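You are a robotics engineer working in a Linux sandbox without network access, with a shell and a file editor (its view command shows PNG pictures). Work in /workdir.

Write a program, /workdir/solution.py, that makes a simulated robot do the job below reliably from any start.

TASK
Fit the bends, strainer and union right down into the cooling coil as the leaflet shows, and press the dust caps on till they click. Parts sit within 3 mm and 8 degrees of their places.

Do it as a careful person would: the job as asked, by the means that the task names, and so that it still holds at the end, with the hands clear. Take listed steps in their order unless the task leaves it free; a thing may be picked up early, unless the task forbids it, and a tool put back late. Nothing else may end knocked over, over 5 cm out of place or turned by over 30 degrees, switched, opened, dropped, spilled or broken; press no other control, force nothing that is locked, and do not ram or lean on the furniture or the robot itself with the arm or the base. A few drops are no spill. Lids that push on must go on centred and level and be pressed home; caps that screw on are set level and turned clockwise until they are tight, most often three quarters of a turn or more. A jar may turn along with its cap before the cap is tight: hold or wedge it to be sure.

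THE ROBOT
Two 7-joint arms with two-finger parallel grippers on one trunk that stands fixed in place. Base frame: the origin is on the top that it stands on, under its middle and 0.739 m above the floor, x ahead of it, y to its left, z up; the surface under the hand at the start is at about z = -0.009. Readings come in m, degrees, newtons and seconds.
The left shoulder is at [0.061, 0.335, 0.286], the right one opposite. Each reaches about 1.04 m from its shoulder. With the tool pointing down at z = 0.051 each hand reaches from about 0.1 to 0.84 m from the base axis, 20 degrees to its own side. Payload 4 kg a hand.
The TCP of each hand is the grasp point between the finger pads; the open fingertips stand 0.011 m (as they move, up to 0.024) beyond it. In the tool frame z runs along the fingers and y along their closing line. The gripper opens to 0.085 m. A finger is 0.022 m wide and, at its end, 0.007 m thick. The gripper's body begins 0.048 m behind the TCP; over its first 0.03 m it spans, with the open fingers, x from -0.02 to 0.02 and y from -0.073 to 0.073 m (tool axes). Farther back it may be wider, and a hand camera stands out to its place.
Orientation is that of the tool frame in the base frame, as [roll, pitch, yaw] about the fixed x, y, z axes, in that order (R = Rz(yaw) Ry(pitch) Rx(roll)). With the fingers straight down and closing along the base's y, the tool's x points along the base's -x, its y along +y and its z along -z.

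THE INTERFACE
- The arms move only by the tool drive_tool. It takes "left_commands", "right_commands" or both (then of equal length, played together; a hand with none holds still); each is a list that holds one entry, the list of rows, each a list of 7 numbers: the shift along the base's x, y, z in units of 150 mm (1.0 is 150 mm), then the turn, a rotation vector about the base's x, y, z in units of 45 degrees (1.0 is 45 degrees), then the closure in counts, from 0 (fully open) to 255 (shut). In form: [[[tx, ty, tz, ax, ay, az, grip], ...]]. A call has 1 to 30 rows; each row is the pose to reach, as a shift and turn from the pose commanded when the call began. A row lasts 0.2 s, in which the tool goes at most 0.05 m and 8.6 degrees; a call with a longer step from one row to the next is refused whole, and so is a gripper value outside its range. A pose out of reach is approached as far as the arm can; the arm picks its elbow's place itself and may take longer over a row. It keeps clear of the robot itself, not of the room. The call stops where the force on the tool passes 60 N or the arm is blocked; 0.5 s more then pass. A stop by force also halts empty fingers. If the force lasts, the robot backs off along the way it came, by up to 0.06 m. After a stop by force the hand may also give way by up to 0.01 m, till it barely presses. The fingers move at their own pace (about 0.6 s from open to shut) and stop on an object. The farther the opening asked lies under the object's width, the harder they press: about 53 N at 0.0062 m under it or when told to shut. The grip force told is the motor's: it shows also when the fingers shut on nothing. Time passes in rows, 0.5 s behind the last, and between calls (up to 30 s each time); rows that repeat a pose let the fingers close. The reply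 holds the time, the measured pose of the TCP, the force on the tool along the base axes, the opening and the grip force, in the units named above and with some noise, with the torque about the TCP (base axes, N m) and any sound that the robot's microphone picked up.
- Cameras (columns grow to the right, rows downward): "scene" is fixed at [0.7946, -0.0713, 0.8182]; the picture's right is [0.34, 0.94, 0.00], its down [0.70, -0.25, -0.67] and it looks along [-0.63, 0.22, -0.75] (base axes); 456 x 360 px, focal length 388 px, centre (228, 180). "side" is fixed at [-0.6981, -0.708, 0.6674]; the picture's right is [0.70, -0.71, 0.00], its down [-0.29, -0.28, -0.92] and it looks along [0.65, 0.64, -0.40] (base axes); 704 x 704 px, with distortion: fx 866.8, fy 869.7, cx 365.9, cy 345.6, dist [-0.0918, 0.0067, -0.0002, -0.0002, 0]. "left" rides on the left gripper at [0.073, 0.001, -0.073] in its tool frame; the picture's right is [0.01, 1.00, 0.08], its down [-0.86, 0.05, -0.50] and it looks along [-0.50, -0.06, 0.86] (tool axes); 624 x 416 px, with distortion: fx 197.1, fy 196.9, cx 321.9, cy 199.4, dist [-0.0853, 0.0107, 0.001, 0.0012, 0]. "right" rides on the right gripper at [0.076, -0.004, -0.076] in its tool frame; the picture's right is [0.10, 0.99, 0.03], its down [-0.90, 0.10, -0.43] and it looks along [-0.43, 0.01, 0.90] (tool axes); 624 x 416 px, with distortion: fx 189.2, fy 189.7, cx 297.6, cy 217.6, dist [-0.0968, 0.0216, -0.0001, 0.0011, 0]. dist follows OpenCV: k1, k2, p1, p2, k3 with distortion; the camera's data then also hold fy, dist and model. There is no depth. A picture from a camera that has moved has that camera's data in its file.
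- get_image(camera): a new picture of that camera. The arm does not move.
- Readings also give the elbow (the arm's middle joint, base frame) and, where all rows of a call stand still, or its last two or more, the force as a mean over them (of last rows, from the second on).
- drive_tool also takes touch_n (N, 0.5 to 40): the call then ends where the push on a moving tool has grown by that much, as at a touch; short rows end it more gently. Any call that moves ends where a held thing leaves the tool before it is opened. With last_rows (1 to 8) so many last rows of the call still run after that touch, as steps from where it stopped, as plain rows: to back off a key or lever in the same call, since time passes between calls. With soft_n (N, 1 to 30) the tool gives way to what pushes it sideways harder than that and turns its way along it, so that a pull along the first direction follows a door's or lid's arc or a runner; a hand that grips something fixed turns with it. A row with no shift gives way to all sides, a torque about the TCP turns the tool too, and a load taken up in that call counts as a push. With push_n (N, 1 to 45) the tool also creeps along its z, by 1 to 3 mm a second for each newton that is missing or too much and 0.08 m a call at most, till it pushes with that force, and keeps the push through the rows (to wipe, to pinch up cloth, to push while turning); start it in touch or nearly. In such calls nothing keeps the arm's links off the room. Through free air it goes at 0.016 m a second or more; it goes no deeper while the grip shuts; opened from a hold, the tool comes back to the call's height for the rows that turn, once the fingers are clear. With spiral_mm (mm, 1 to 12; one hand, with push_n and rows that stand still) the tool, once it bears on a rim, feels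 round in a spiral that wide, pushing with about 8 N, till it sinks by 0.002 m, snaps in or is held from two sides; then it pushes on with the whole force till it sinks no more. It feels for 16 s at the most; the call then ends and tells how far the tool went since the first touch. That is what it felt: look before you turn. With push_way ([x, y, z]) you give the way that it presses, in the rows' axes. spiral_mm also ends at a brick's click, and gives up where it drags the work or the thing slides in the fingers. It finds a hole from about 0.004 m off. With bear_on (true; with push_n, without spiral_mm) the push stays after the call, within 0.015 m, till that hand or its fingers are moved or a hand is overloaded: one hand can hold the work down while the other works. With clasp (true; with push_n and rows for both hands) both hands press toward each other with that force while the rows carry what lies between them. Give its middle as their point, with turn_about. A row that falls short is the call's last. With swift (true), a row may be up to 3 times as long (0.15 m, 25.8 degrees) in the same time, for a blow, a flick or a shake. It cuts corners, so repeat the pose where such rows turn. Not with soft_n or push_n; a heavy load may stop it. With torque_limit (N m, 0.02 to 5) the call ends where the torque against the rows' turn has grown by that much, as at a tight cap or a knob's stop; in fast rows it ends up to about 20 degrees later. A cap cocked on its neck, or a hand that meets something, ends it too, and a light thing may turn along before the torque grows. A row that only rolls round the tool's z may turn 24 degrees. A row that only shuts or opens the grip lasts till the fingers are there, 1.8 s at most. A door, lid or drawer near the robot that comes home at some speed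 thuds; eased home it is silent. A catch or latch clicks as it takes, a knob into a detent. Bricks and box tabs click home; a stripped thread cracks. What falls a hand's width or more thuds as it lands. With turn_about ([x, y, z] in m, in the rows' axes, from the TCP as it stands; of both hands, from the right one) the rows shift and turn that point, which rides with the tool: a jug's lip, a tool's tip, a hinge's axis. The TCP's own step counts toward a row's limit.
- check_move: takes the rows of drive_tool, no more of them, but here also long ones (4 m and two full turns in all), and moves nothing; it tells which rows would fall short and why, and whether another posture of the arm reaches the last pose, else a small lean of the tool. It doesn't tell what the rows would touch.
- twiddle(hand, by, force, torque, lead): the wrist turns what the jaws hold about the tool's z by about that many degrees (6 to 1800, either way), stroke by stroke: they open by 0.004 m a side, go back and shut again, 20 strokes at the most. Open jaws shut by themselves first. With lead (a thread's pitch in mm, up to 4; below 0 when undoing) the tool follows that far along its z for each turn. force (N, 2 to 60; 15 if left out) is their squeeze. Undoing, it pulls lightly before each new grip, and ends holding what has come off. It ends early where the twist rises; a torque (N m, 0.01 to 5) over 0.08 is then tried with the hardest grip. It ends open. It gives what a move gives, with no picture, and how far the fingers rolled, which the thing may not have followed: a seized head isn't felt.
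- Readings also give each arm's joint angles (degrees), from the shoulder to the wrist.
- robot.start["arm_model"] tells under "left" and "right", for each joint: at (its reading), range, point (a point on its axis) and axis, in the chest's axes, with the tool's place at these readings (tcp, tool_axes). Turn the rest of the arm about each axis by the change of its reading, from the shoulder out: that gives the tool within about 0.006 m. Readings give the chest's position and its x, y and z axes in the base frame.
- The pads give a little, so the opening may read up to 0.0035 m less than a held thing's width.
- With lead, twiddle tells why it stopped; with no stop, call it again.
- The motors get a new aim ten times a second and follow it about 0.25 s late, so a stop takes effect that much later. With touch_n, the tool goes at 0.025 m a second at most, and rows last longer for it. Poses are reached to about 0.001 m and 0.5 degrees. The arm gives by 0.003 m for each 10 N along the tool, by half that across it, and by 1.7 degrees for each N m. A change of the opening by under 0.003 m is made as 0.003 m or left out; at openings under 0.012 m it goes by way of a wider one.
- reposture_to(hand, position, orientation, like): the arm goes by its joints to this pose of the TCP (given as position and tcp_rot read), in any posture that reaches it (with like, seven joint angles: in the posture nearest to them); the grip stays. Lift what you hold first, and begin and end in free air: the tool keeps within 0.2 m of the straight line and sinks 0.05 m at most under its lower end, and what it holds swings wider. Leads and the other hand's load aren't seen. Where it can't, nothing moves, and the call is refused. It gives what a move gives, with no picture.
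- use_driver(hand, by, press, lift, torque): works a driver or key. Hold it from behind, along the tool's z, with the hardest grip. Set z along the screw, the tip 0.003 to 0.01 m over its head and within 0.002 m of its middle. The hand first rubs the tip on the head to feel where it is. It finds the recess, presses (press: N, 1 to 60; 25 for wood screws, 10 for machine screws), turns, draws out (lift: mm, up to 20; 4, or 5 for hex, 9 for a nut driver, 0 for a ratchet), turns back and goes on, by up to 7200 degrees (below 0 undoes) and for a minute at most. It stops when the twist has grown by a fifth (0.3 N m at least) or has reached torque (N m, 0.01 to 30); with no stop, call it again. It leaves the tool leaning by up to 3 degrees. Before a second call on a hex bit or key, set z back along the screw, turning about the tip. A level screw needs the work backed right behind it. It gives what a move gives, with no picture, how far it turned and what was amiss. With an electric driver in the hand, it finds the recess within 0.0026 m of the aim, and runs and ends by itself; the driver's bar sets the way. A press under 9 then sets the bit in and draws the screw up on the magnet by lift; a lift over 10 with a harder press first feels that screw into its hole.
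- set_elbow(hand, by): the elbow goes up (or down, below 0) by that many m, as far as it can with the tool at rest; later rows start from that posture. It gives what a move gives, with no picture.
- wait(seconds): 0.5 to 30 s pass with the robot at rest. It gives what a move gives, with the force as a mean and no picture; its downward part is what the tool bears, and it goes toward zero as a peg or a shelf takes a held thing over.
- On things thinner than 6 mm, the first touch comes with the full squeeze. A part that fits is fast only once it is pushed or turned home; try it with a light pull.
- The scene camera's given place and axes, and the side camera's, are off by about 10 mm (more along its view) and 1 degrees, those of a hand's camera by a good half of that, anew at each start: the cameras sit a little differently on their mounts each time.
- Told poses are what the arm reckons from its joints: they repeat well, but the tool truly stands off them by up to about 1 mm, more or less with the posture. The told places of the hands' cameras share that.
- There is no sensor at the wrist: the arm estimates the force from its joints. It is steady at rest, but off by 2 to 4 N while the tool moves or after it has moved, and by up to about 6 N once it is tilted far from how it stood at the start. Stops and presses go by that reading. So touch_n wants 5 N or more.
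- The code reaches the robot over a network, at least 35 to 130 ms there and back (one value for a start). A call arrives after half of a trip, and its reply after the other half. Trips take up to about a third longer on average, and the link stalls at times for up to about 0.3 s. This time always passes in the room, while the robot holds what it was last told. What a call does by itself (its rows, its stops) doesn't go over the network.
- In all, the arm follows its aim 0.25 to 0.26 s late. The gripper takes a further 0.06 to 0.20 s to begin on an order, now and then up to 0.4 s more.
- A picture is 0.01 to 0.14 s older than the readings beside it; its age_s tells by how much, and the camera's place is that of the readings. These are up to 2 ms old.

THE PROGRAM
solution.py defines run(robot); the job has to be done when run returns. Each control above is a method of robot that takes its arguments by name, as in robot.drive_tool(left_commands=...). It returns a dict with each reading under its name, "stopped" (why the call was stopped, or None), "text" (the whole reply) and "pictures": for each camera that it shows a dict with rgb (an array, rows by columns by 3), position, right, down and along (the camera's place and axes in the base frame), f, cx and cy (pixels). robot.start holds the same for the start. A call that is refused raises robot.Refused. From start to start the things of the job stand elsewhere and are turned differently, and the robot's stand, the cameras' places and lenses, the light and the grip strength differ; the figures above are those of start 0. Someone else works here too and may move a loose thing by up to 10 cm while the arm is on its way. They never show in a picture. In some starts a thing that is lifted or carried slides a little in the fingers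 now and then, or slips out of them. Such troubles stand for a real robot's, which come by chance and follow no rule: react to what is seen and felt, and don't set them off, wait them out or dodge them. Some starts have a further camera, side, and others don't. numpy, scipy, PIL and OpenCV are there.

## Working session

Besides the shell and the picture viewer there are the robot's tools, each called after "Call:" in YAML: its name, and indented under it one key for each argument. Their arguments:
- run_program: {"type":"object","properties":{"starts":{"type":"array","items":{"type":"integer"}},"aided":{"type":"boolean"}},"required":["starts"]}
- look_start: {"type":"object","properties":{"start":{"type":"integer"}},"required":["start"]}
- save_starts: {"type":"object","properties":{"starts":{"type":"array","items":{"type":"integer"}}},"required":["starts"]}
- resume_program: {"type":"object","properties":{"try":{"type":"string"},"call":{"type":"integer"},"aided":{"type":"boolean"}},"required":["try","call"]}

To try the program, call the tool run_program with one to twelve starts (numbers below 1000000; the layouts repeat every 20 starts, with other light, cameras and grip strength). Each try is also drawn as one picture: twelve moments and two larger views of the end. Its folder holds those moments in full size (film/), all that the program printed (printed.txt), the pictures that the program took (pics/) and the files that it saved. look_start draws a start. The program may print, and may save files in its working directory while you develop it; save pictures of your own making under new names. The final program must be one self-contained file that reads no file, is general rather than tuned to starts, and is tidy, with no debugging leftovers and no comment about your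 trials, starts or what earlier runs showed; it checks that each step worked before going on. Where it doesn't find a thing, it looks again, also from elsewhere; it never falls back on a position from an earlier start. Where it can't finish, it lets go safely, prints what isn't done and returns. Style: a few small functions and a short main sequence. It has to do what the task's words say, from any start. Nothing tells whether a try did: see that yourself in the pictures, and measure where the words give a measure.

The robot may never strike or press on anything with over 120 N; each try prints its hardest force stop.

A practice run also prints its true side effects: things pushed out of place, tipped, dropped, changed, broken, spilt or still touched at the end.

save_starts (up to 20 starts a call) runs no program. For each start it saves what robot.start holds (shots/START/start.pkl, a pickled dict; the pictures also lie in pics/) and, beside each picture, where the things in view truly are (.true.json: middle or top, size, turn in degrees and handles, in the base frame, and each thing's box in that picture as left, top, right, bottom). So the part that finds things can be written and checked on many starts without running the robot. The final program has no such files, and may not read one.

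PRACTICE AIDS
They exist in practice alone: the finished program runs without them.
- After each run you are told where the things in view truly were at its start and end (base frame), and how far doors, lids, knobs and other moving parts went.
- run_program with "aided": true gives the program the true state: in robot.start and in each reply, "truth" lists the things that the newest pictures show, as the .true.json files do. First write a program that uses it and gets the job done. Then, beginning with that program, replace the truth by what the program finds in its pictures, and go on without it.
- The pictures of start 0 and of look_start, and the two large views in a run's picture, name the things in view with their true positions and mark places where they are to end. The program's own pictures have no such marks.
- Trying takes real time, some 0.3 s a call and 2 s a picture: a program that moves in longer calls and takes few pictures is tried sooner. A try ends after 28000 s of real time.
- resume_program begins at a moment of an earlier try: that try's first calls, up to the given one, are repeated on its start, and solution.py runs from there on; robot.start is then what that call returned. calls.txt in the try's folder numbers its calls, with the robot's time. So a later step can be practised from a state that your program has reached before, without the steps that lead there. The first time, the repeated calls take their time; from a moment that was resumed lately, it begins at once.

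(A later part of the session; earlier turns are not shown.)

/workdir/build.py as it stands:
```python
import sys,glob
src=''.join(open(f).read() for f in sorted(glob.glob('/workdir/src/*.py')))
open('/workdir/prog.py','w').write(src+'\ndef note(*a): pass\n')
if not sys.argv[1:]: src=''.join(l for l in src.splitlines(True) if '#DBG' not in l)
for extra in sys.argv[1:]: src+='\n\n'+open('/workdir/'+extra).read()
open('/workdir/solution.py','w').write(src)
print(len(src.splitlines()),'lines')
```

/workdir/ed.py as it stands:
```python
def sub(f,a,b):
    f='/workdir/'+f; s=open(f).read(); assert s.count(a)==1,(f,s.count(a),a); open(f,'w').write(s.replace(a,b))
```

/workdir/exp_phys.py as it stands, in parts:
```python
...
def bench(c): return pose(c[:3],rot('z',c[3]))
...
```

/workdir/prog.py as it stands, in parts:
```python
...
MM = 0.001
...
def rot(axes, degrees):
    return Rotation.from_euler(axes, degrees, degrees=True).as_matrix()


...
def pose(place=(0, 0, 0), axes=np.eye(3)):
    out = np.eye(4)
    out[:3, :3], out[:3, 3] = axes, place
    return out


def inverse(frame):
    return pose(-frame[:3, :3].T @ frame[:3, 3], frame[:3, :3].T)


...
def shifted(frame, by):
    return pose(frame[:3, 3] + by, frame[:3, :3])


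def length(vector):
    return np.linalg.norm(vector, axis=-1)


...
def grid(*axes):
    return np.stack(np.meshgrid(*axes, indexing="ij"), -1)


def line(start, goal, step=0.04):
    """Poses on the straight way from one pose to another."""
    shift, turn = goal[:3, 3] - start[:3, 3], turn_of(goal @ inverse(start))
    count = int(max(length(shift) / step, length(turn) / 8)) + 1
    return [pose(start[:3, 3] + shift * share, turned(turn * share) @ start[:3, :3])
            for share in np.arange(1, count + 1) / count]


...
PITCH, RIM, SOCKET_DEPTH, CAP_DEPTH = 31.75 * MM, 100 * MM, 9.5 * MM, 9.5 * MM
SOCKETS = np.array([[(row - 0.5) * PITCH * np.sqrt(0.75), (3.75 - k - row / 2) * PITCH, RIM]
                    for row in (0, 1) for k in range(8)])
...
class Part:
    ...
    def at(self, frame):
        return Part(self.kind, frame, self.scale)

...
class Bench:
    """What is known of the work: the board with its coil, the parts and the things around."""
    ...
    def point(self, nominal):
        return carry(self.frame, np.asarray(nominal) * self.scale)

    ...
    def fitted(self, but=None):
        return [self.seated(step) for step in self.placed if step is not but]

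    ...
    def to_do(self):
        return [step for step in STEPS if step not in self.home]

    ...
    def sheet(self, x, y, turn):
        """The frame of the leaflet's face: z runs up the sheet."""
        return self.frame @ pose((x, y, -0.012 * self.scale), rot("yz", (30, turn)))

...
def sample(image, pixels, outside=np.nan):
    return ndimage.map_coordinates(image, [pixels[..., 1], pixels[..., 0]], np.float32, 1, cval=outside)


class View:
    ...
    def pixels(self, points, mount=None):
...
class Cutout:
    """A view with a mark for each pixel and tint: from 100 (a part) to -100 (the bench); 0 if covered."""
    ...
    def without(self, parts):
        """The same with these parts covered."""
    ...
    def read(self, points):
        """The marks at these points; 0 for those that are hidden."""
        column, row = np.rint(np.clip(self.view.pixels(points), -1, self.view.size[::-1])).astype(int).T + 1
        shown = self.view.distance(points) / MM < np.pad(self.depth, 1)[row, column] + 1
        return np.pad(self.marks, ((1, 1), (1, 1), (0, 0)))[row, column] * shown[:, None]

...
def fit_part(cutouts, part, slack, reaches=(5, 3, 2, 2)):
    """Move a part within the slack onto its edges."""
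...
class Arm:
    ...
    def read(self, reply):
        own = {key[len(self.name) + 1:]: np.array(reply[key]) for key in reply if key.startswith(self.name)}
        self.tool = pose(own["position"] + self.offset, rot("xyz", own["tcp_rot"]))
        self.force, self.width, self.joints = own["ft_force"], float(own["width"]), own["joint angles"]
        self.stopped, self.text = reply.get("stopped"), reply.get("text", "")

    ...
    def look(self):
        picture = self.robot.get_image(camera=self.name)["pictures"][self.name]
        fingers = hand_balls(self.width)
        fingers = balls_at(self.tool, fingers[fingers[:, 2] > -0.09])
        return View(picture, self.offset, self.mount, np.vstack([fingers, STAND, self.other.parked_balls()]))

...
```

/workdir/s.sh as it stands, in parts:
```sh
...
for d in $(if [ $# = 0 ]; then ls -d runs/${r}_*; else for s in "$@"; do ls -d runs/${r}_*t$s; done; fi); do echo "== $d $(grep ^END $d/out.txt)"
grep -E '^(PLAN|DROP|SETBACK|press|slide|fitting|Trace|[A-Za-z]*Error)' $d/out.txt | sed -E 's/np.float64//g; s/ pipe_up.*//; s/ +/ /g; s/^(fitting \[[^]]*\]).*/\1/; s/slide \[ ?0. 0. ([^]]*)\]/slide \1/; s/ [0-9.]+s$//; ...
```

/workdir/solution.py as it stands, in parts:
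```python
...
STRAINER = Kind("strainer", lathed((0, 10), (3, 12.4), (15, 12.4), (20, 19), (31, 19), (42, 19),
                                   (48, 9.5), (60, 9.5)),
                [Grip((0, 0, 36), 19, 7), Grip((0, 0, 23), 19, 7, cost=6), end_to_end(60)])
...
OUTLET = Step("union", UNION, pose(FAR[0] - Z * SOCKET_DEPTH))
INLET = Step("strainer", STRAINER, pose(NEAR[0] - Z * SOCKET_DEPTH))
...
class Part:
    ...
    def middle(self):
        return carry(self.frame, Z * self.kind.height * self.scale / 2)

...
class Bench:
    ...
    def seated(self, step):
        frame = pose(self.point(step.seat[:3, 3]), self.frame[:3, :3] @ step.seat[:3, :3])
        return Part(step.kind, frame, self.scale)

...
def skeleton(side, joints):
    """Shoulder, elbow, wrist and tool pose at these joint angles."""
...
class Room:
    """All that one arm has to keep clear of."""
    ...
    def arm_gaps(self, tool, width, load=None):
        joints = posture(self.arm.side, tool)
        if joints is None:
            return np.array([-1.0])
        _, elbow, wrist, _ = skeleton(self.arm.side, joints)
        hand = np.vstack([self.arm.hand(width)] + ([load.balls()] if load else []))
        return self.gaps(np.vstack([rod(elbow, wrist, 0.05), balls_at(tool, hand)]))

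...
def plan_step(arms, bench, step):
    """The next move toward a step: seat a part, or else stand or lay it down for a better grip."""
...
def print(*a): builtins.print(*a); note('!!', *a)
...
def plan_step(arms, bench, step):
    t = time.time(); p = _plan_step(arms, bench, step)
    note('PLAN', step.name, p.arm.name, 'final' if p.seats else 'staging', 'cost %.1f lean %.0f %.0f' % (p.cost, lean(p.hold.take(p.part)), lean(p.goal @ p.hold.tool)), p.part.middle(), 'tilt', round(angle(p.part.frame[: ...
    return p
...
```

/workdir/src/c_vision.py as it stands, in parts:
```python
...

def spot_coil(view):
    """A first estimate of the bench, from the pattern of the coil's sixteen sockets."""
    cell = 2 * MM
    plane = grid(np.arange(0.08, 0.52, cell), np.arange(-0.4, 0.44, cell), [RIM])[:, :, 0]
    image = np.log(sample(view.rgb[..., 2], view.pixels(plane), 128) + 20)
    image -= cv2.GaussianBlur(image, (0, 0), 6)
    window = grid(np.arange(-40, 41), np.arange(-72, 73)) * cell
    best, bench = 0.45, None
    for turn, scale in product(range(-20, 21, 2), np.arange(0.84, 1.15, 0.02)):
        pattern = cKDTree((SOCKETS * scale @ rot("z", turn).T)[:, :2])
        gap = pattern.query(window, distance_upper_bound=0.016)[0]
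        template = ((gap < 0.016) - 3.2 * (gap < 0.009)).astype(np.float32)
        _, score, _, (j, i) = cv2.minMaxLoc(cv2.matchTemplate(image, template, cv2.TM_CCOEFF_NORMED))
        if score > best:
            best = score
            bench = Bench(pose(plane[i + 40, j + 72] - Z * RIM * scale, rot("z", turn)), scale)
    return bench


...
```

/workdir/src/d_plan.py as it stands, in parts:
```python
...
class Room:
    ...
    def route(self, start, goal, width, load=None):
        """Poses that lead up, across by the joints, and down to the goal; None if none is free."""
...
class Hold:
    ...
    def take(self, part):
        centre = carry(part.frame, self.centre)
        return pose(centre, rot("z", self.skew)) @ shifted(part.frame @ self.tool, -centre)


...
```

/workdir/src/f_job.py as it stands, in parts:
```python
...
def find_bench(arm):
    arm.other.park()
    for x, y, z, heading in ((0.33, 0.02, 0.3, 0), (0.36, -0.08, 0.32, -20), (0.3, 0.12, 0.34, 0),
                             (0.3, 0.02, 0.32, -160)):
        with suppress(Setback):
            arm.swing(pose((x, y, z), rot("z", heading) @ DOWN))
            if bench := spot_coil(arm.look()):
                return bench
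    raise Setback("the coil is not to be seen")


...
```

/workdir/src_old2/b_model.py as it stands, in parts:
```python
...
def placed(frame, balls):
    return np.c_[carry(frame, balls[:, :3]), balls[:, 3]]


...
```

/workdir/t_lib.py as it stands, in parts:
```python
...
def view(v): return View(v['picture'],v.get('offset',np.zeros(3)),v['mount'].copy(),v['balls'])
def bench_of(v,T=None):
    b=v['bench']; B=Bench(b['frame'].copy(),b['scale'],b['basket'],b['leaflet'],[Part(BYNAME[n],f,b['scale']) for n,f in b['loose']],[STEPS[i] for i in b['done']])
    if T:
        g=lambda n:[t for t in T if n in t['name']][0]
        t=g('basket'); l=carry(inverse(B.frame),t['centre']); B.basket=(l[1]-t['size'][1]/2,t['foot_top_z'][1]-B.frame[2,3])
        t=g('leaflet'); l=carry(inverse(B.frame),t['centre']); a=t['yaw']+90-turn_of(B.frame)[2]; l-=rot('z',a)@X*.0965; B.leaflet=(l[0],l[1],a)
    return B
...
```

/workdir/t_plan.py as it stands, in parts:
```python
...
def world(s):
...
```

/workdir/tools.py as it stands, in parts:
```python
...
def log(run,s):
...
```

```bash
cd /workdir && cat > t_x.py <<'EOF'
from t_plan import *
D=log(20,105); v=D['views'][62]; b=bench_of(v); arms,_=world(5); a=arms[1]
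print([s.name for s in b.placed]); 
tool=skeleton(1,np.array([39,11,-5,125,1,44,148.]))[3]; print(tool)
tool[:3,3]=(.2729,.1239,.1426)
p=[p for p in b.loose if p.kind is STRAINER][0]
room=Room(a,b,p); print((room.arm_gaps(tool,.0177)*1e3).round(1))
print(b.seated(OUTLET).middle(), b.seated(INLET).middle(), v['tool'])
a.parked=False; pl=plan_step(arms,b,INLET); print(pl.arm.name,pl.cost,pl.goal@pl.hold.tool)
EOF
python3 t_x.py; diff runs/019_start25/solution.py runs/020_start105/solution.py | grep -v "^[<>] *$" | cut -c1-170 | head -90
```

```text
['back bend 1', 'back bend 2', 'back bend 3', 'cross bend', 'front bend 1', 'front bend 2', 'front bend 3', 'union']
[[-0.9758  0.2186 -0.0026  0.2764]
 [ 0.2186  0.9758 -0.0038  0.1241]
 [ 0.0017 -0.0043 -1.      0.1635]
 [ 0.      0.      0.      1.    ]]
[124.6 113.3 113.6 112.9 277.5  86.8  29.1  72.1 239.3 416.5 221.1 229.7 230.6 151.3 380.7  19.3 317.1 386.3  28.4  77.5 123.3 159.2   9.7  62.8 107.3   7.3]
[0.2994 0.1098 0.1145] [0.2728 0.1239 0.1188] [[-0.9532  0.3024 -0.0011  0.3691]
 [ 0.3024  0.9532 -0.0033 -0.1681]
 [ 0.     -0.0035 -1.      0.1065]
 [ 0.      0.      0.      1.    ]]
left 1.7005106866812318 [[-0.9749  0.2226  0.      0.2728]
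 [ 0.2226  0.9749 -0.      0.1239]
 [-0.      0.     -1.      0.1423]
 [ 0.      0.      0.      1.    ]]
771,775c771,778
< def top_unevenness(cutouts, cap):
<     disc = np.multiply.outer((0.15, 0.4, 0.65), cap.kind.rings[0]).reshape(-1, 3)
<     top = carry(cap.frame, (disc + Z * cap.kind.height) * cap.scale)
<     return np.median([np.log(sample(cutout.view.rgb.mean(-1), cutout.view.pixels(top), 0) + 8).std()
<                       for cutout in cutouts if cutout.read(top).any(1).mean() > 0.95] or [0])
---
> def top_shades(cutouts, cap):
>     """How uneven a standing cap's upper end looks, and how much darker its middle is than its rim."""
>     disc = np.multiply.outer((0.15, 0.4, 0.65, 0.82), cap.kind.rings[0])
>     top, looks = carry(cap.frame, (disc + Z * cap.kind.height) * cap.scale), []
>     for view in (cutout.view for cutout in cutouts if cutout.read(top[2]).any(1).mean() > 0.9):
>         shades = np.log(sample(view.rgb.mean(-1), view.pixels(top + 1.2 * MM * CIRCLE[:, None, None]), 0) + 8)
>         looks.append((shades[:, :3].std((1, 2)).min(), np.median(shades[:, 3]) - shades[:, 0].mean()))
>     return np.median(looks or [(0, 0)], 0)
779,787c782,791
<     """A cap's outline hardly tells how it lies; its even top and the groove under it do."""
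<     fits = [locate(cutouts, bench, cap.moved(0, rot("yz", attitude) @ cap.frame[:3, :3].T))
<             for attitude in ((0, 0), (90, 0), (90, 45), (90, 90), (90, 135))]
<     note('top', round(top_unevenness(cutouts, fits[0]), 3), [(round(angle(p.frame[:3, 2], Z)), round(p.area), round(float(sum(groove_lead(cutout.view, p) for cutout in 
<     if fits[0].frame[2, 2] > 0.7 and top_unevenness(cutouts, fits[0]) < 0.06:
<         return fits[0]
<     best = max(fits, key=lambda fit: fit.area * (1.08 if abs(fit.frame[2, 2]) > 0.7 else 1))
<     upward, lead = best.frame[2, 2], sum(groove_lead(cutout.view, best) for cutout in cutouts)
<     if upward > 0.7 or upward > -0.7 and lead < 0:
---
>     """A cap's outline hardly tells how it lies; its even top, its hollow and its groove do."""
>     best, *lying = (locate(cutouts, bench, cap.moved(0, rot("yz", attitude) @ cap.frame[:3, :3].T))
>                     for attitude in ((0, 0), (90, 0), (90, 45), (90, 90), (90, 135)))
>     uneven, hollow = top_shades(cutouts, best)
>     note('top', round(uneven, 3), round(hollow, 3), [(round(angle(p.frame[:3, 2], Z)), round(p.area), round(float(sum(groove_lead(cutout.view, p) for cutout in cutouts)
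>     reverse = hollow > 0.05
>     if best.frame[2, 2] < 0.7 or uneven > 0.052 and not reverse:
>         best = max(lying, key=lambda fit: fit.area)
>         reverse = sum(groove_lead(cutout.view, best) for cutout in cutouts) < 0
>     if reverse:
855c859
<         self.arm, self.blocks, self.costs = arm, bench.blocks(), {}
---
>         self.arm, self.frame, self.blocks, self.costs = arm, bench.frame, bench.blocks(), {}
890a895,902
>     def round_coil(self, way, berth):
>         """A way bent so that it runs beside the coil: what falls between the sockets is hard to get out."""
>         x, y, _ = carry(inverse(self.frame), [at[:3, 3] for at in way]).T
>         side = -1 if (x[abs(y) < 0.17] < -0.06).any() else 1
>         limits = [side * x[end] + 2 * abs(y - y[end]) for end in (0, -1)] + [2 * (0.21 - abs(y))]
>         shifts = (np.min(limits, 0).clip(max=berth) - side * x).clip(0)
>         return [shifted(at, side * shift * self.frame[:3, 0]) for at, shift in zip(way, shifts)]
893,894c905,907
<         side, margin = self.arm.side, 0.012 if load else 0.025
<         for inward, height in product((0, 0.03, 0.06), np.arange(0.1, 0.42, 0.025)):
---
>         side = self.arm.side
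>         margin, berths = (0.012, (0.085, 0)) if load else (0.025, (0,))
>         for inward, height, berth in product((0, 0.03, 0.06), np.arange(0.1, 0.42, 0.025), berths):
901a915
>             across = self.round_coil(across, berth) if berth else across
1546,1563d1559
< # ======== dev: test the recovery by opening the fingers in mid-carry
< _travel = Arm.travel; _D = {}
< def _travel2(s, bench, goal):
<     if 'rng' not in _D:
<         _D['rng'] = r = np.random.default_rng(int(abs(bench.frame[0, 3]) * 1e7))
<         _D['todo'] = set(r.choice(7, 1).tolist() + r.choice([7, 8, 9, 10], 3, replace=False).tolist())
<     k = len(bench.home)
<     if s.load and k in _D['todo']:
<         _D['todo'].remove(k)
<         across = Room(s, bench).route(s.tool, goal, s.width, s.load)
<         if across:
<             n = int(_D['rng'].uniform(0.15, 1) * len(across)) + 1
<             s.move(*across[:n]); note('DROP', s.load.kind.name, (carry(inverse(bench.frame), s.tool[:3, 3]) * 1000).round())
<             s.set_fingers(s.width + 0.006); s.set_fingers(0)
<     _travel(s, bench, goal)
< Arm.travel = _travel2
```

```bash
cd /workdir && cat > t_x.py <<'EOF'
from t_lib import *
ims=[]
def cr(v,P,k=2,n=330):
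    w=view(v); u=w.pixels(P); return cv2.warpAffine(v['picture']['rgb'],np.array([[k,0,n/2-k*u[0]],[0,k,n/2-k*u[1]]]),(n,n),flags=cv2.INTER_CUBIC)
D=log(20,105); b=bench_of(D['views'][62])
for i in (59,60,61,63,64,65): ims.append(cr(D['views'][i],b.seated(OUTLET).middle())); print(i,D['views'][i]['who'])
sheet(ims,3,'v/x1.png')
EOF
python3 t_x.py; ls runs/020_start105/film runs/020_start105/pics | head -30 | tr '\n' ' '; sed -n '262,266p' runs/020_start105/calls.txt | cut -c1-300
```

```text
59 pipe_up.bring.confirm.view_closely.look_round.look_at
60 pipe_up.bring.confirm.view_closely.look_round.look_at
61 pipe_up.bring.confirm.view_closely.look_round.look_at
63 pipe_up.check_coil.view_closely.look_round.look_at
64 pipe_up.check_coil.view_closely.look_round.look_at
65 pipe_up.check_coil.view_closely.look_round.look_at
runs/020_start105/film: 00_0s.png 01_92s.png 02_294s.png 03_605s.png 04_1033s.png 05_1573s.png 06_2146s.png 07_3256s.png 08_3826s.png 09_4503s.png 10_5552s.png 11_6374s.png  runs/020_start105/pics: 000_left.json 000_left.png 000_right.json 000_right.png 000_scene.json 000_scene.png 000_side.json 000_side.png 004_right.json 004_right.png 007_right.json 007_right.png 009_right.json 009_right.png 012_right.json 262 632.1 s drive_tool
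263 633.1 s drive_tool
264 634.0 s drive_tool
265 635.5 s drive_tool
266 636.8 s drive_tool
```

View /workdir/v/x1.png

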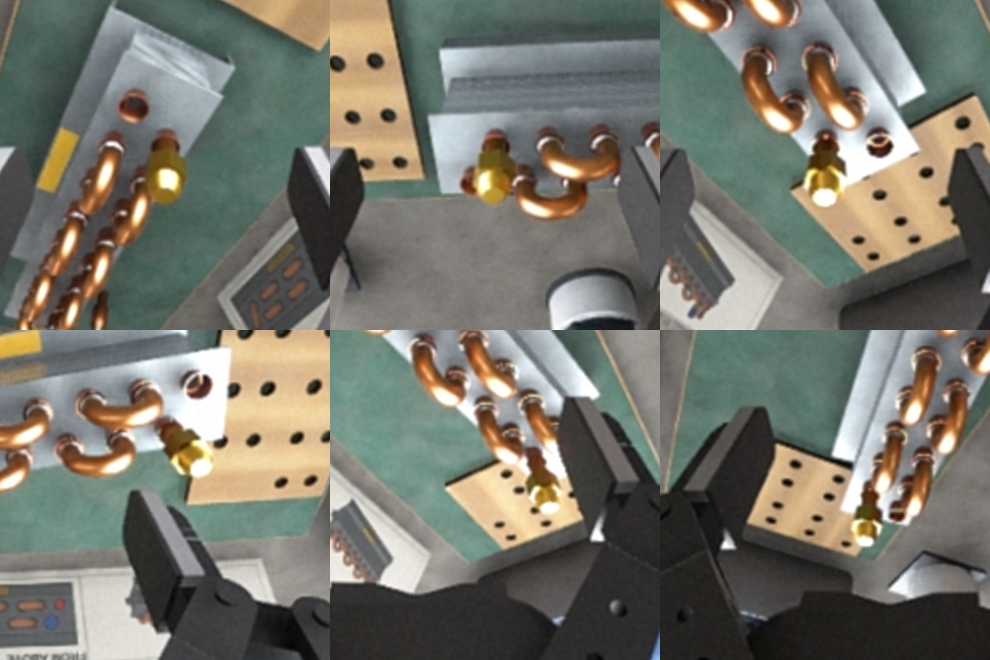

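```bash
cd /workdir && cat > t_x.py <<'EOF'
from t_plan import *
for s in (105,117,115,106,113,103,110,102,118,108):
    D=log(20,s); arms,_=world(s%20); out=[]
    for v in [v for v in D['views'] if v['who'].endswith('pick')][:14]:
        b=bench_of(v); b.home=b.placed[:]; a=arms[v['hand']=='left']; a.parked=False; a.other.parked=True
        try: p=plan_step(arms,b,b.to_do()[0])
        except Setback: continue
        if not p.seats: continue
        room=Room(p.arm,b,p.part); load=p.part.at(inverse(p.hold.tool))
        A=room.route(shifted(p.hold.take(p.part),Z*.025),shifted(p.goal@p.hold.tool,Z*.0235),p.hold.width,load)
        g=min(room.arm_gaps(x,p.hold.width,load).min() for u,w in zip(A,A[1:]) for x in line(u,w,.003))
        if g<.004: out.append('%s %.0f'%(b.to_do()[0].name,g*1e3))
    print(s,out,flush=True)
EOF
timeout 560 python3 t_x.py
```

```text
105 ['front bend 1 -1', 'front bend 2 -1', 'strainer -14']
117 ['cross bend 2', 'strainer -13']
115 ['front bend 1 1', 'front bend 2 1', 'strainer -13']
106 ['front bend 1 -1', 'front bend 2 -1', 'front bend 3 -1', 'strainer -15']
113 ['cross bend 1', 'front bend 2 -2', 'strainer -15']
103 ['front bend 2 -5', 'front bend 2 -4', 'front bend 2 -5', 'front bend 2 -4', 'front bend 2 -5', 'front bend 2 -5', 'front bend 2 -4', 'front bend 2 -6']
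110 ['front bend 1 -7', 'front bend 2 -7']
102 []
118 ['front bend 1 -5', 'front bend 2 -5', 'strainer -4']
108 ['front bend 1 3', 'front bend 2 4', 'front bend 3 4', 'strainer -12']
```

```bash
cd /workdir
cat > t_x.py <<'EOF'
from t_lib import *
import itertools
ims=[]
for s in (105,117,115,110):
    D=log(20,s); G=[list(g) for k,g in itertools.groupby(D['views'],key=lambda v:'check_coil' in v['who']) if k]
    for g in (G[0],G[1],G[2]) if s!=110 else (G[1],G[2],G[4]):
        v=g[1]; b=bench_of(v); w=view(v); im=v['picture']['rgb'].copy(); u=w.pixels(b.point(Z*.1)); k=1; n=330
        for q in w.pixels(b.point(SOCKETS)): cv2.circle(im,tuple(np.rint(q).astype(int)),2,(0,255,0),-1)
        ims.append(cv2.warpAffine(im,np.array([[k,0,n/2-k*u[0]],[0,k,n/2-k*u[1]-30]]),(n,250)))
sheet(ims,3,'v/x1.png')
EOF
python3 t_x.py
```

```text
(no output)
```

View /workdir/v/x1.png

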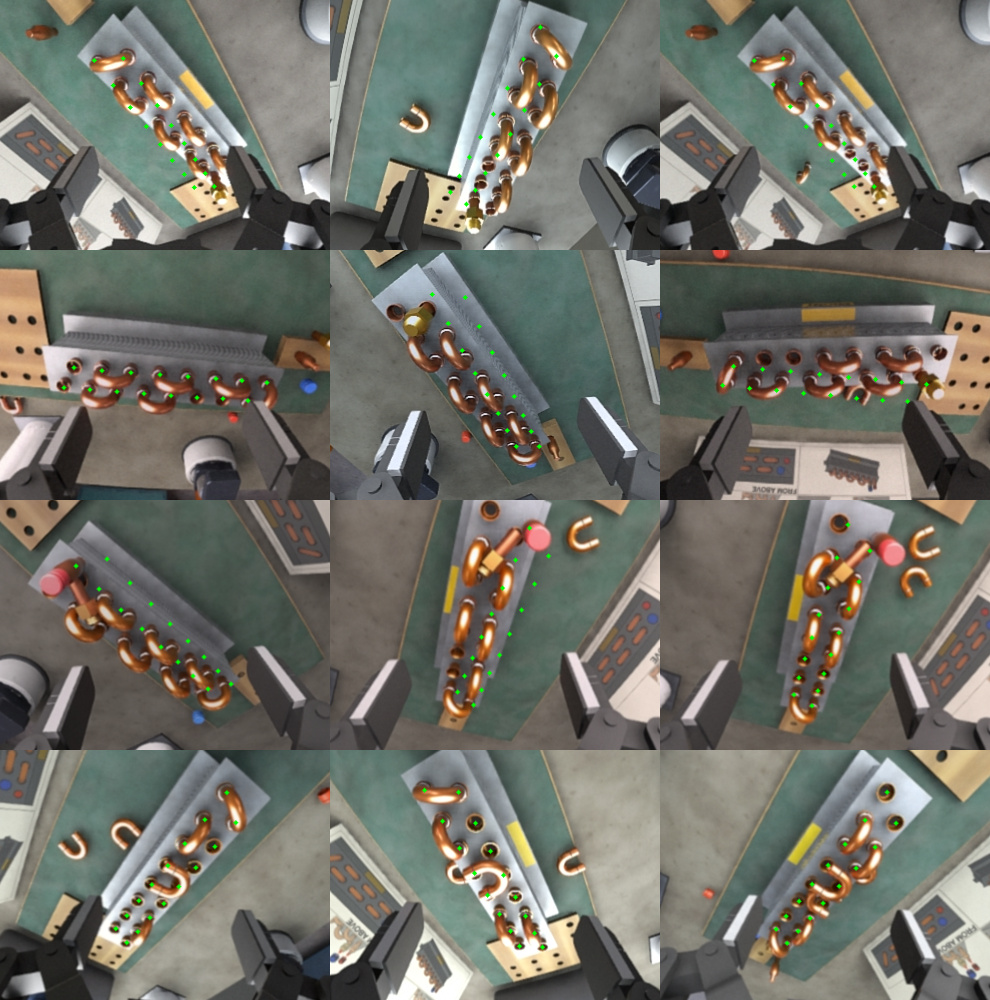

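```bash
cd /workdir
cat > t_spot.py <<'EOF'
from t_lib import *
import itertools,re,prog; prog.note=lambda *a:None
def spot(views,height,scale,mode):
    cell=2*MM
    plane=grid(np.arange(0.08,0.52,cell),np.arange(-0.4,0.44,cell),[height])[:,:,0]
    I=[]
    for v in views:
        L=np.log(v.rgb+20)
        im=sample(L[...,2]-(L[...,0] if mode else 0),v.pixels(plane),0 if mode else 5)
        I.append(im-cv2.GaussianBlur(im,(0,0),6))
    image=np.mean(I,0)
    window=grid(np.arange(-40,41),np.arange(-72,73))*cell; R=[]
    for turn in range(-20,21,1):
        gap=cKDTree((SOCKETS*scale@rot("z",turn).T)[:,:2]).query(window,distance_upper_bound=0.016)[0]
        t=((gap<0.016)-3.2*(gap<0.009)).astype(np.float32)
        M=cv2.matchTemplate(image,t,cv2.TM_CCOEFF_NORMED); _,score,_,(j,i)=cv2.minMaxLoc(M); M[max(i-5,0):i+6,max(j-5,0):j+6]=0
        R.append((score,M.max(),Bench(pose(plane[i+40,j+72]-Z*RIM*scale,rot("z",turn)),scale)))
    return max(R,key=lambda r:r[0])
if __name__=='__main__':
  for r,s in [(20,x) for x in (105,117,115,110,103,102,118,106)]+[(19,x) for x in (22,25,28,31,33,35,38,47)]:
    D=log(r,s); G=[list(g) for k,g in itertools.groupby(D['views'],key=lambda v:'check_coil' in v['who']) if k]; out=[]
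    for g in G[:3]+G[3:][-1:]:
        b=bench_of(g[0]); V=[view(v) for v in g]
        out.append('|'.join('%.2f/%.2f %.0f'%(a,c,1e3*length(B.point(SOCKETS)-b.point(SOCKETS)).max()) for a,c,B in [spot(V,b.point(Z*RIM)[2],b.scale,m) for m in (0,1)]))
    print(r,s,'   '.join(out),flush=True)
EOF
python3 t_spot.py
```

```text
20 105 0.53/0.48 36|0.62/0.55 37   0.56/0.52 35|0.64/0.60 33   0.55/0.50 36|0.64/0.57 37   0.55/0.47 36|0.63/0.56 36
20 117 0.52/0.49 4|0.61/0.57 2   0.53/0.50 38|0.63/0.56 38   0.52/0.49 36|0.61/0.55 36   0.59/0.50 30|0.67/0.59 30
20 115 0.45/0.41 35|0.53/0.47 34   0.51/0.46 35|0.60/0.55 37   0.54/0.49 8|0.62/0.57 7   0.46/0.40 2|0.55/0.49 2
20 110 0.66/0.58 1|0.74/0.66 1   0.61/0.60 1|0.68/0.64 1   0.57/0.55 2|0.66/0.61 2   0.55/0.52 1|0.57/0.52 1
20 103 0.59/0.55 1|0.67/0.61 1   0.56/0.53 1|0.66/0.61 1   0.58/0.54 2|0.66/0.61 0   0.52/0.46 1|0.59/0.55 4
20 102 0.51/0.47 3|0.56/0.50 1
20 118 0.57/0.51 2|0.61/0.56 1
20 106 0.55/0.50 2|0.62/0.56 3   0.53/0.49 4|0.60/0.56 4
19 22 0.58/0.55 1|0.66/0.59 1   0.55/0.50 1|0.60/0.52 1   0.55/0.49 1|0.59/0.51 1   0.51/0.48 1|0.55/0.48 1
19 25 0.62/0.58 1|0.72/0.66 1   0.54/0.51 1|0.62/0.57 1   0.53/0.48 3|0.63/0.56 1   0.51/0.49 1|0.58/0.52 1
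19 28 0.58/0.54 2|0.67/0.61 2   0.52/0.48 2|0.60/0.53 1   0.51/0.46 3|0.57/0.50 2   0.50/0.47 3|0.58/0.52 2
19 31 0.69/0.63 2|0.76/0.69 2   0.52/0.51 2|0.62/0.59 2   0.55/0.54 2|0.63/0.59 2   0.47/0.45 3|0.54/0.49 2
19 33 0.53/0.51 2|0.58/0.53 1   0.53/0.52 1|0.57/0.53 1   0.54/0.52 1|0.58/0.53 1   0.53/0.51 1|0.58/0.53 1
19 35 0.59/0.56 2|0.71/0.65 1   0.50/0.47 4|0.63/0.57 2   0.51/0.47 3|0.52/0.50 2   0.46/0.44 4|0.53/0.48 3
19 38 0.72/0.64 1|0.78/0.71 1   0.50/0.48 1|0.58/0.53 1   0.53/0.49 4|0.63/0.55 3   0.50/0.48 3|0.57/0.52 2
19 47 0.61/0.58 2|0.73/0.66 2   0.52/0.50 2|0.64/0.58 2   0.53/0.50 2|0.63/0.57 2   0.51/0.48 1|0.61/0.58 1
```

```bash
cd /workdir && python3 - <<'EOF'
from ed import sub
s=open('src/c_vision.py').read()
a=s.index('def spot_coil'); b=s.index('    window = grid')
s=s[:a]+'''def spot_coil(views, height=RIM, scales=np.arange(0.84, 1.15, 0.02)):
    """A rough estimate of the bench, from the pattern of the coil's sixteen copper sockets."""
    cell = 2 * MM
    plane = grid(np.arange(0.08, 0.52, cell), np.arange(-0.4, 0.44, cell), [height])[:, :, 0]
    image = sum(sample(np.log(view.rgb + 20) @ (-WEIGHT, 0, 1), view.pixels(plane), 0) for view in views)
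    image -= cv2.GaussianBlur(image, (0, 0), 6)
'''+s[b:]
open('src/c_vision.py','w').write(s)
sub('src/f_job.py','spot_coil(arm.look())','spot_coil([arm.look()])')
sub('src/c_vision.py','''            bench = Bench(pose(plane[i + 40, j + 72] - Z * RIM * scale, rot("z", turn)), scale)
''','''            bench = Bench(pose(plane[i + 40, j + 72] - Z * RIM * scale, rot("z", turn)), scale)
            bench.score = score #DBG
''')
EOF
python3 build.py dev.py; cat > t_spot2.py <<'EOF'
from t_lib import *
import itertools,re,prog; prog.note=lambda *a:None
S=[]
for f in sorted(glob.glob('runs/01[689]*/log.pkl')+glob.glob('runs/020*/log.pkl'))[int(sys.argv[1])::2]:
    F=open(f,'rb'); pickle.load(F); V=[pickle.load(F) for _ in range(14)]; b=bench_of(V[9]); v=view(V[0]); row=[]
    for w in (1,):
        prog.WEIGHT=w; B=spot_coil([v]); row+=[B.score,1e3*length(B.point(SOCKETS)-b.point(SOCKETS)).max(),1e3*length(B.point(SOCKETS)-bench_of(V[1]).point(SOCKETS)).max()] if B else [0,99,99]
    S.append(row)
print(np.array(S).T.round(2))
EOF
python3 t_spot2.py 0 & python3 t_spot2.py 1; wait
```

```text
1560 lines
[[ 0.63  0.53  0.61  0.6   0.62  0.62  0.62  0.65  0.61  0.57  0.6   0.57  0.65  0.6   0.64  0.57  0.64]
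 [ 6.5   8.57  8.94  6.03  7.94  5.55 10.9   7.89  2.96 11.78 11.1  12.84 12.2   5.72 10.45 14.16  8.77]
 [ 0.    2.83  3.77  0.    0.    2.4   3.29  0.    2.    0.    2.4   2.    2.4   0.    2.4   2.    2.  ]]
[[ 0.67  0.58  0.62  0.64  0.6   0.6   0.61  0.58  0.6   0.65  0.62  0.61  0.56  0.6   0.64  0.63  0.6 ]
 [10.75 15.09 10.71 15.43  9.11  9.6   5.02  9.23  6.69  7.49 10.64  5.49 13.56  8.75  8.5   6.24  6.97]
 [ 0.    0.    0.    0.    3.77  0.    2.83  2.4   0.    2.    2.4   2.    0.    0.    0.    2.4   0.  ]]
```

```bash
cd /workdir && cat > t_seat.py <<'EOF'
from t_lib import *
import itertools,re,prog; prog.note=lambda *a:None
for r,s in [(20,x) for x in (103,102,118,106,108,113)]+[(18,x) for x in (17,27,30,32,34,24,29)]+[(19,47)]:
    D=log(r,s); g=[list(g) for k,g in itertools.groupby(D['views'],key=lambda v:'check_coil' in v['who']) if k][-1]
    b=bench_of(g[0]); C=[Cutout(view(v),b) for v in g]; E=[]
    for step in b.placed:
        p=b.seated(step); q=fit_part([c.without(b.fitted(step)) for c in C],p,(5,5,5,0,0,0)); E.append((q.middle()-p.middle())/MM)
    E=np.array(E); print(r,s,len(g),'xy',length(E[:,:2]).round(1),'z',E[:,2].round(1),flush=True)
EOF
python3 t_seat.py
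```

```text
20 103 6 xy [0.9 0.4 0.4 0.7 4.5 0.9 0.4 4.  4.2 1.7 1.2] z [ 1.   1.5  0.5  1.1  2.9  1.9  0.8  0.1 -1.1  1.4  1.7]
20 102 6 xy [2.  1.8 2.3 1.7 2.  1.3 1.4 6.1 0.2 1.4 0.8] z [ 0.6  0.4  0.1 -0.1 -0.5 -0.2  0.2 -4.2 -6.1 -0.4  2.1]
20 118 6 xy [1.1 1.  0.8 1.2 1.  1.4 1.6 4.  1.8 0.9 0.8] z [ 0.8  1.5  1.1  0.4  1.6  1.4  0.7  0.5 -4.3  1.2  2.5]
20 106 6 xy [0.6 0.8 1.3 2.2 0.6 0.8 1.6 4.5 1.3 2.9 0.8] z [ 0.5  1.2  1.1  0.3  0.5  0.5  0.6 -4.   0.4  1.2  1.1]
20 108 6 xy [0.7 0.6 0.5 0.8 0.4 0.3 0.4 1.1 1.5 1.1 0.8] z [ 1.5  1.6  1.6  1.1  1.   1.4  1.  -1.5 -0.7  1.5  1.7]
20 113 6 xy [1.2 1.1 2.  1.  1.1 1.4 1.4 2.6 1.5 5.4 1.5] z [-0.8  0.4  0.8 -0.3 -0.9  0.2  0.5 -6.3  0.  -0.7 -0.4]
18 17 6 xy [0.6 1.  0.8 0.3 0.9 1.  0.5 2.9 3.6 0.8 0.6] z [ 0.3  1.2  0.8  0.6  0.6  1.4  0.9 -4.5 -0.9  1.   2. ]
18 27 6 xy [0.4 0.3 0.3 0.2 0.3 0.4 0.6 2.2 0.6 1.2 0.2] z [ 0.6  1.3  0.9  1.1  0.9  1.1  0.8 -2.  -6.2  2.9  1.4]
18 30 6 xy [0.6 0.7 0.1 0.8 0.7 0.6 0.8 3.4 0.5 1.2 0.7] z [ 0.9  1.6  1.7  1.3  1.6  1.1  0.9  0.2 -5.8  1.7  2.5]
18 32 6 xy [0.4 0.6 0.6 0.4 0.3 0.3 0.5 4.2 4.6 0.2 0.2] z [ 0.5  1.2  0.9  1.2  0.3  0.7  1.  -0.7 -1.2 -0.1  1.4]
18 34 6 xy [0.4 0.8 1.1 1.2 0.6 0.7 1.  4.7 5.3 0.2 0.4] z [ 0.7  1.1  1.2  0.7  0.1  0.5  0.7 -0.8 -1.5  0.4  1.4]
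18 24 6 xy [2.6 2.4 2.4 1.7 2.6 2.8 2.1 5.4 2.6 2.5 5.2] z [ 0.7  1.7  1.6  1.   1.3  1.   1.3 -3.3 -0.6  1.   0. ]
18 29 6 xy [0.5 0.6 0.8 1.3 0.3 0.8 0.3 4.8 1.7 0.3 0.3] z [ 0.4  0.9  0.8  0.6  0.3  0.5  0.7 -1.1 -4.1  0.4  1.2]
19 47 6 xy [1.1 0.8 1.  1.  1.2 1.4 1.1 5.2 1.9 2.  0.9] z [ 0.8  1.2  0.9  1.5  0.7  1.2  1.3 -0.2 -4.   1.1  1.3]
```

```bash
cd /workdir && grep -nE "^(PLAN|SETBACK|press|FOUND)" runs/020_start103/out.txt | sed -E 's/ pipe_up.*//; s/ +/ /g' | awk '/SETBACK.*go home/{n++} n>=7' | cut -c1-190 | tr '\n' ';' | sed -E 's/[0-9]+:press/ /g; s/False //g; s/([0-9]+:(PLAN|FOUND))/\n\1/g' | cut -c1-420; echo;  grep -nE "^(PLAN|SETBACK|press)" runs/020_start110/out.txt | sed -E 's/ pipe_up.*//; s/ +/ /g' | cut -c1-110 | tr '\n' ';' | sed -E 's/[0-9]+:press/ /g; s/False //g; s/([0-9]+:(PLAN|FOUND))/\n\1/g' | cut -c1-420 | tail -n +8
```

```text
2173:SETBACK the bend does not go home;
2223:FOUND 6 of 6 in 18 bend [143 307 6] t90 0.76; blue cap [ 243 -109 19] t180 0.88; red cap [ 274 -112 19] t0 0.85; union [ 312 -230 35] t0 0.61; strainer [ 363 -102 39] t0 0.52; bend [309;
2269:PLAN front bend 2 left final cost 7.0 lean 0 0 [0.3091 0.3605 0.0297] tilt 0 w 0.0119 c 0.0 0 1.0s;  0.0 0.0 20.1;  1.7 0.0 20.2;  -1.7 0.0 20.4;  0.0 1.7 20.1;  0.0 -1.7 20.3;  3.4 0.0 20.1;  -3.4 0.0 20.0;  0.0 0.0 20.0;  5.1 0.0 20.2;  -5.1 0.0 20.1;  1.7 1.7 20.1;  -1.7 -1.7 20.3;  1.7 -1.7 20.1;  -1.7 1.7 20.0;  0.0 3.4 9.2;  top -7.6;2422:SETBACK the bend does not go right down;
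2469:FOUND 6 of 6 in 18 bend [142 307 6] t90 0.78; blue cap [ 244 -110 19] t0 0.84; red cap [ 275 -113 19] t0 0.84; union [ 313 -230 35] t0 0.60; strainer [ 364 -102 39] t0 0.51; bend [293 8;
2523:PLAN front bend 2 right staging cost 22.3 lean 15 15 [0.142 0.3069 0.0058] tilt 90 w 0.0416 c 15.0 0 5.7s;
2539:PLAN front bend 2 right staging cost 22.8 lean 15 15 [0.1417 0.3072 0.0058] tilt 90 w 0.0416 c 15.0 0 9.2s;
2554:PLAN front bend 2 right final cost 24.2 lean 45 45 [ 0.3528 -0.2968 0.0058] tilt 90 w 0.0416 c 11.0 0 0.6s;
2573:PLAN front bend 2 right final cost 24.2 lean 45 45 [ 0.353 -0.2965 0.0058] tilt 90 w 0.0416 c 11.0 0 0.6s;  0.0 0.0 18.4;  1.7 0.0 11.6;  top -1.4;2627:SETBACK no bend can be gripped;
2673:FOUND 6 of 6 in 18 bend [228 91 17] t90 0.76; blue cap [ 243 -110 19] t0 0.81; red cap [ 274 -112 19] t90 0.80; union [ 312 -230 35] t0 0.58; strainer [ 363 -102 39] t180 0.50; bend [42;
2762:PLAN back bend 2 right staging cost 12.9 lean 0 0 [0.4236 0.1509 0.017 ] tilt 90 w 0.0416 c 8.0 0 5.0s;
2780:PLAN back bend 2 right staging cost 12.9 lean 0 0 [0.4237 0.1512 0.017 ] tilt 90 w 0.0416 c 8.0 0 5.7s;
2794:PLAN back bend 2 right final cost 22.2 lean 45 45 [ 0.4443 -0.289 0.0058] tilt 90 w 0.0416 c 9.0 0 0.7s;
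2813:PLAN back bend 2 right final cost 22.5 lean 45 45 [ 0.444 -0.289 0.0058] tilt 90 w 0.0416 c 9.0 0 0.7s;  0.0 0.0 8.6;  1.7 0.0 8.4;  -1.7 0.0 7.4;  0.0 1.7 8.4;  0.0 -1.7 8.4;  3.4 0.0 8.5;  -3.4 0.0 9.4;  0.0 0.0 7.6;  5.1 0.0 8.3;  -5.1 0.0 9.4;  1.7 1.7 8.5;  -1.7 -1.7 7.4;  1.7 -1.7 8.6;  -1.7 1.7 8.3;  0.0 3.4 8.3;  0.0 -3.4 8.5;  6.8 0.0 8.5;  -6.8 0.0 9.6;  0.0 0.0 8.4;2998:SETBACK the bend does not go ho
3048:FOUND 6 of 6 in 18 bend [ 443 -289 6] t90 0.75; bend [228 91 17] t90 0.75; blue cap [ 244 -109 19] t180 0.86; red cap [ 274 -112 19] t0 0.84; union [ 312 -230 35] t0 0.60; strainer [ 36;
3121:PLAN back bend 2 right final cost 30.7 lean 45 45 [ 0.4454 -0.2886 0.0058] tilt 90 w 0.0416 c 9.0 0 0.6s;
3139:PLAN back bend 2 right final cost 30.6 lean 45 45 [ 0.4453 -0.2884 0.0058] tilt 90 w 0.0416 c 9.0 0 0.6s;  0.0 0.0 5.6;  1.7 0.0 5.4;  top -0.6;
3187:PLAN front bend 3 right staging cost 15.5 lean 15 15 [0.2287 0.091 0.017 ] tilt 90 w 0.0416 c 9.0 0 2.8s;
3205:PLAN front bend 3 right staging cost 15.6 lean 15 15 [0.2288 0.0906 0.017 ] tilt 90 w 0.0416 c 9.0 0 2.9s;
3219:PLAN front bend 3 right staging cost 20.6 lean 45 45 [ 0.3516 -0.2966 0.0058] tilt 90 w 0.0416 c 11.0 0 0.6s;
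3238:PLAN front bend 3 right staging cost 20.6 lean 45 45 [ 0.3516 -0.2968 0.0058] tilt 90 w 0.0416 c 11.0 0 1.0s;
3255:PLAN front bend 3 right final cost 1.7 lean 0 0 [ 0.445 -0.2883 0.0185] tilt 0 w 0.0119 c 0.0 0 0.5s;
3274:PLAN front bend 3 right final cost 1.7 lean 0 0 [ 0.4448 -0.2885 0.0185] tilt 0 w 0.0119 c 0.0 0 0.4s;  0.0 0.0 1.0;
3300:PLAN union right final cost 1.2 lean 0 0 [ 0.3119 -0.2295 0.035 ] tilt 0 w 0.0192 c 0.0 0 1.3s;  0.0 0.0 0.1;
3326:PLAN strainer right final cost 1.6 lean 0 0 [ 0.3635 -0.1017 0.0392] tilt 0 w 0.0178 c 0.0 0 2.7s;  0.0 0.0 0.0;
3352:PLAN red cap right final cost 6.1 lean 0 0 [ 0.276 -0.1123 0.0186] tilt 0 w 0.0153 c 0.0 0 3.1s;
3379:PLAN red cap right final cost 6.0 lean 0 0 [ 0.276 -0.1116 0.0186] tilt 0 w 0.0153 c 0.0 0 3.1s;  0.0 0.0 1.2;  top True -1.1;
3424:PLAN blue cap right final cost 5.5 lean 0 0 [ 0.2439 -0.1096 0.0186] tilt 0 w 0.0214 c 0.0 0 2.7s;
3462:PLAN blue cap left final cost 5.3 lean 0 0 [ 0.2452 -0.1095 0.0186] tilt 0 w 0.0214 c 0.0 0 2.9s;  0.0 0.0 1.0;  top True -0.8;

308:PLAN front bend 2 right final cost 1.4 lean 0 0 [0.3673 0.158 0.0256] tilt 0 w 0.0126 c 0.0 0 0.5s;  0.0 0.0 20.8;  1.7 0.0 21.0;  -1.7 0.0 20.7;  0.0 1.7 20.7;  0.0 -1.7 20.9;  3.4 0.0 20.9;  -3.4 0.0 20.6;  0.0 0.0 21.1;  5.1 0.0 20.8;  -5.1 0.0 21.0;  1.7 1.7 20.8;  -1.7 -1.7 20.8;  1.7 -1.7 20.8;  -1.7 1.7 20.8;  0.0 3.4 20.6;  0.0 -3.4 20.8;  6.8 0.0 20.7;  -6.8 0.0 20.9;  0.0 0.0 20.8;484:SETBACK the bend d
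586:PLAN back bend 1 right final cost 1.3 lean 0 0 [0.368 0.1575 0.0256] tilt 0 w 0.0126 c 0.0 0 1.0s;  0.0 0.0 -0.6;
615:PLAN front bend 2 right staging cost 12.9 lean 0 0 [0.4539 0.023 0.0123] tilt 90 w 0.0439 c 8.0 0 5.8s;
631:PLAN front bend 2 right staging cost 12.9 lean 0 0 [0.4539 0.0226 0.0123] tilt 90 w 0.0439 c 8.0 0 5.0s;
644:PLAN front bend 2 left final cost 22.7 lean 45 45 [ 0.3511 -0.4603 0.0004] tilt 90 w 0.0439 c 9.0 0 1.5s;
663:PLAN front bend 2 left final cost 23.2 lean 45 45 [ 0.3511 -0.4597 0.0004] tilt 90 w 0.0439 c 9.0 0 0.8s;  0.0 0.0 20.2;  1.7 0.0 20.3;  -1.7 0.0 20.2;  0.0 1.7 20.0;  0.0 -1.7 20.2;  3.4 0.0 20.4;  -3.4 0.0 20.2;  0.0 0.0 20.3;  5.1 0.0 20.2;  -5.1 0.0 20.0;  1.7 1.7 20.3;  -1.7 -1.7 20.4;  1.7 -1.7 20.2;  -1.7 1.7 20.2;  0.0 3.4 20.5;  0.0 -3.4 20.3;  6.8 0.0 20.3;  -6.8 0.0 8.8;831:SETBACK the bend did not sta
931:PLAN front bend 2 right staging cost 13.2 lean 0 0 [0.2357 0.0142 0.0123] tilt 90 w 0.0439 c 8.0 0 5.5s;
946:PLAN front bend 2 right staging cost 13.2 lean 0 0 [0.2354 0.0143 0.0123] tilt 90 w 0.0439 c 8.0 0 5.2s;957:SETBACK the right arm did not get through (stopped in row 7 (right hand): the held thing left the tool; th;959:SETBACK the part slipped out of the fingers;
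1060:PLAN front bend 2 right staging cost 13.2 lean 0 0 [ 0.2252 -0.0071 0.0123] tilt 90 w 0.0439 c 9.0 0 5.2s;
1077:PLAN front bend 2 right staging cost 13.2 lean 0 0 [ 0.2249 -0.0076 0.0123] tilt 90 w 0.0439 c 9.0 0 5.0s;
1091:PLAN front bend 2 right staging cost 10.6 lean 0 0 [ 0.3488 -0.4601 0.0004] tilt 90 w 0.0439 c 8.0 0 43.5;
1110:PLAN front bend 2 right staging cost 10.6 lean 0 0 [ 0.3496 -0.4605 0.0004] tilt 90 w 0.0439 c 8.0 0 39.4;
1124:PLAN front bend 2 right final cost 21.0 lean 45 45 [ 0.4476 -0.4603 0.0004] tilt 90 w 0.0439 c 9.0 0 0.6s;
1143:PLAN front bend 2 right final cost 21.0 lean 45 45 [ 0.4478 -0.4607 0.0004] tilt 90 w 0.0439 c 9.0 0 0.6s;  0.0 0.0 21.6;  1.7 0.0 21.3;  -1.7 0.0 21.3;  0.0 1.7 21.3;  0.0 -1.7 21.2;  3.4 0.0 9.6;1215:SETBACK the bend did not stay in its place;
1307:PLAN front bend 2 right staging cost 22.0 lean 15 15 [ 0.4023 -0.0469 0.0123] tilt 90 w 0.0439 c 15.0 0 5;
1321:PLAN front bend 2 right staging cost 15.0 lean 5 0 [ 0.4027 -0.0468 0.0134] tilt 94 w 0.0439 c 9.0 0 5.4s;
1335:PLAN front bend 2 right final cost 24.2 lean 45 45 [ 0.4382 -0.154 0.0123] tilt 90 w 0.0439 c 9.0 0 0.7s;
1351:PLAN front bend 2 right final cost 24.2 lean 45 45 [ 0.4384 -0.1541 0.0123] tilt 90 w 0.0439 c 9.0 0 0.6s;  0.0 0.0 21.9;  1.7 0.0 22.3;  -1.7 0.0 21.0;  0.0 1.7 22.1;  0.0 -1.7 21.4;  3.4 0.0 22.6;  -3.4 0.0 10.9;1435:SETBACK the bend did not stay in its place;  top -3.1;1528:SETBACK the bend does not go right down;
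1619:PLAN front bend 2 right final cost 18.1 lean 31 15 [ 0.3387 -0.062 0.1078] tilt 46 w 0.0439 c 9.0 0 1.3s;
1630:PLAN front bend 2 right staging cost 26.4 lean 16 60 [ 0.3391 -0.0607 0.1082] tilt 44 w 0.0439 c 17.0 0 2;1639:SETBACK the fingers missed the bend;
1734:PLAN front bend 2 left staging cost 45.8 lean 61 60 [ 0.3453 -0.0467 0.1111] tilt 103 w 0.0126 c 11.0 0 1;
1746:PLAN front bend 2 left staging cost 14.6 lean 0 0 [ 0.249 -0.0958 0.0123] tilt 90 w 0.0126 c 9.0 0 7.2s;
1760:PLAN front bend 2 left staging cost 21.4 lean 45 45 [ 0.4507 -0.2482 0.0123] tilt 90 w 0.0439 c 9.0 0 3.8;
1775:PLAN front bend 2 left staging cost 21.4 lean 45 45 [ 0.4508 -0.2488 0.0123] tilt 90 w 0.0439 c 9.0 0 2.3;
1790:PLAN front bend 2 right final cost 16.4 lean 15 15 [ 0.3544 -0.4525 0.0138] tilt 0 w 0.0126 c 11.0 0 2.2s;
1809:PLAN front bend 2 right final cost 15.7 lean 15 15 [ 0.3537 -0.4522 0.0138] tilt 0 w 0.0126 c 11.0 0 2.3s;1820:SETBACK no free way for the right arm;1822:SETBACK the part slipped out of the fingers;
2030:PLAN front bend 2 right final cost 14.6 lean 0 0 [ 0.3812 -0.4352 0.0138] tilt 0 w 0.0126 c 11.0 0 2.0s;  0.0 0.0 29.9;  1.7 0.0 24.3;  -1.7 0.0 7.8;  top -7.4;2117:SETBACK the bend does not go right down;
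2221:PLAN front bend 2 right staging cost 13.1 lean 0 0 [ 0.2429 -0.0513 0.0123] tilt 90 w 0.0439 c 8.0 0 6.0s;
2237:PLAN front bend 2 right staging cost 13.1 lean 0 0 [ 0.243 -0.0513 0.0123] tilt 90 w 0.0439 c 8.0 0 5.5s;
2252:PLAN front bend 2 right staging cost 10.6 lean 0 0 [ 0.3537 -0.4576 0.0004] tilt 90 w 0.0439 c 8.0 0 45.6;
2271:PLAN front bend 2 right staging cost 19.0 lean 45 45 [ 0.3543 -0.4569 0.0004] tilt 90 w 0.0439 c 9.0 0 1.;2281:SETBACK no free way for the right arm;2282:SETBACK no free way for the right arm;
```

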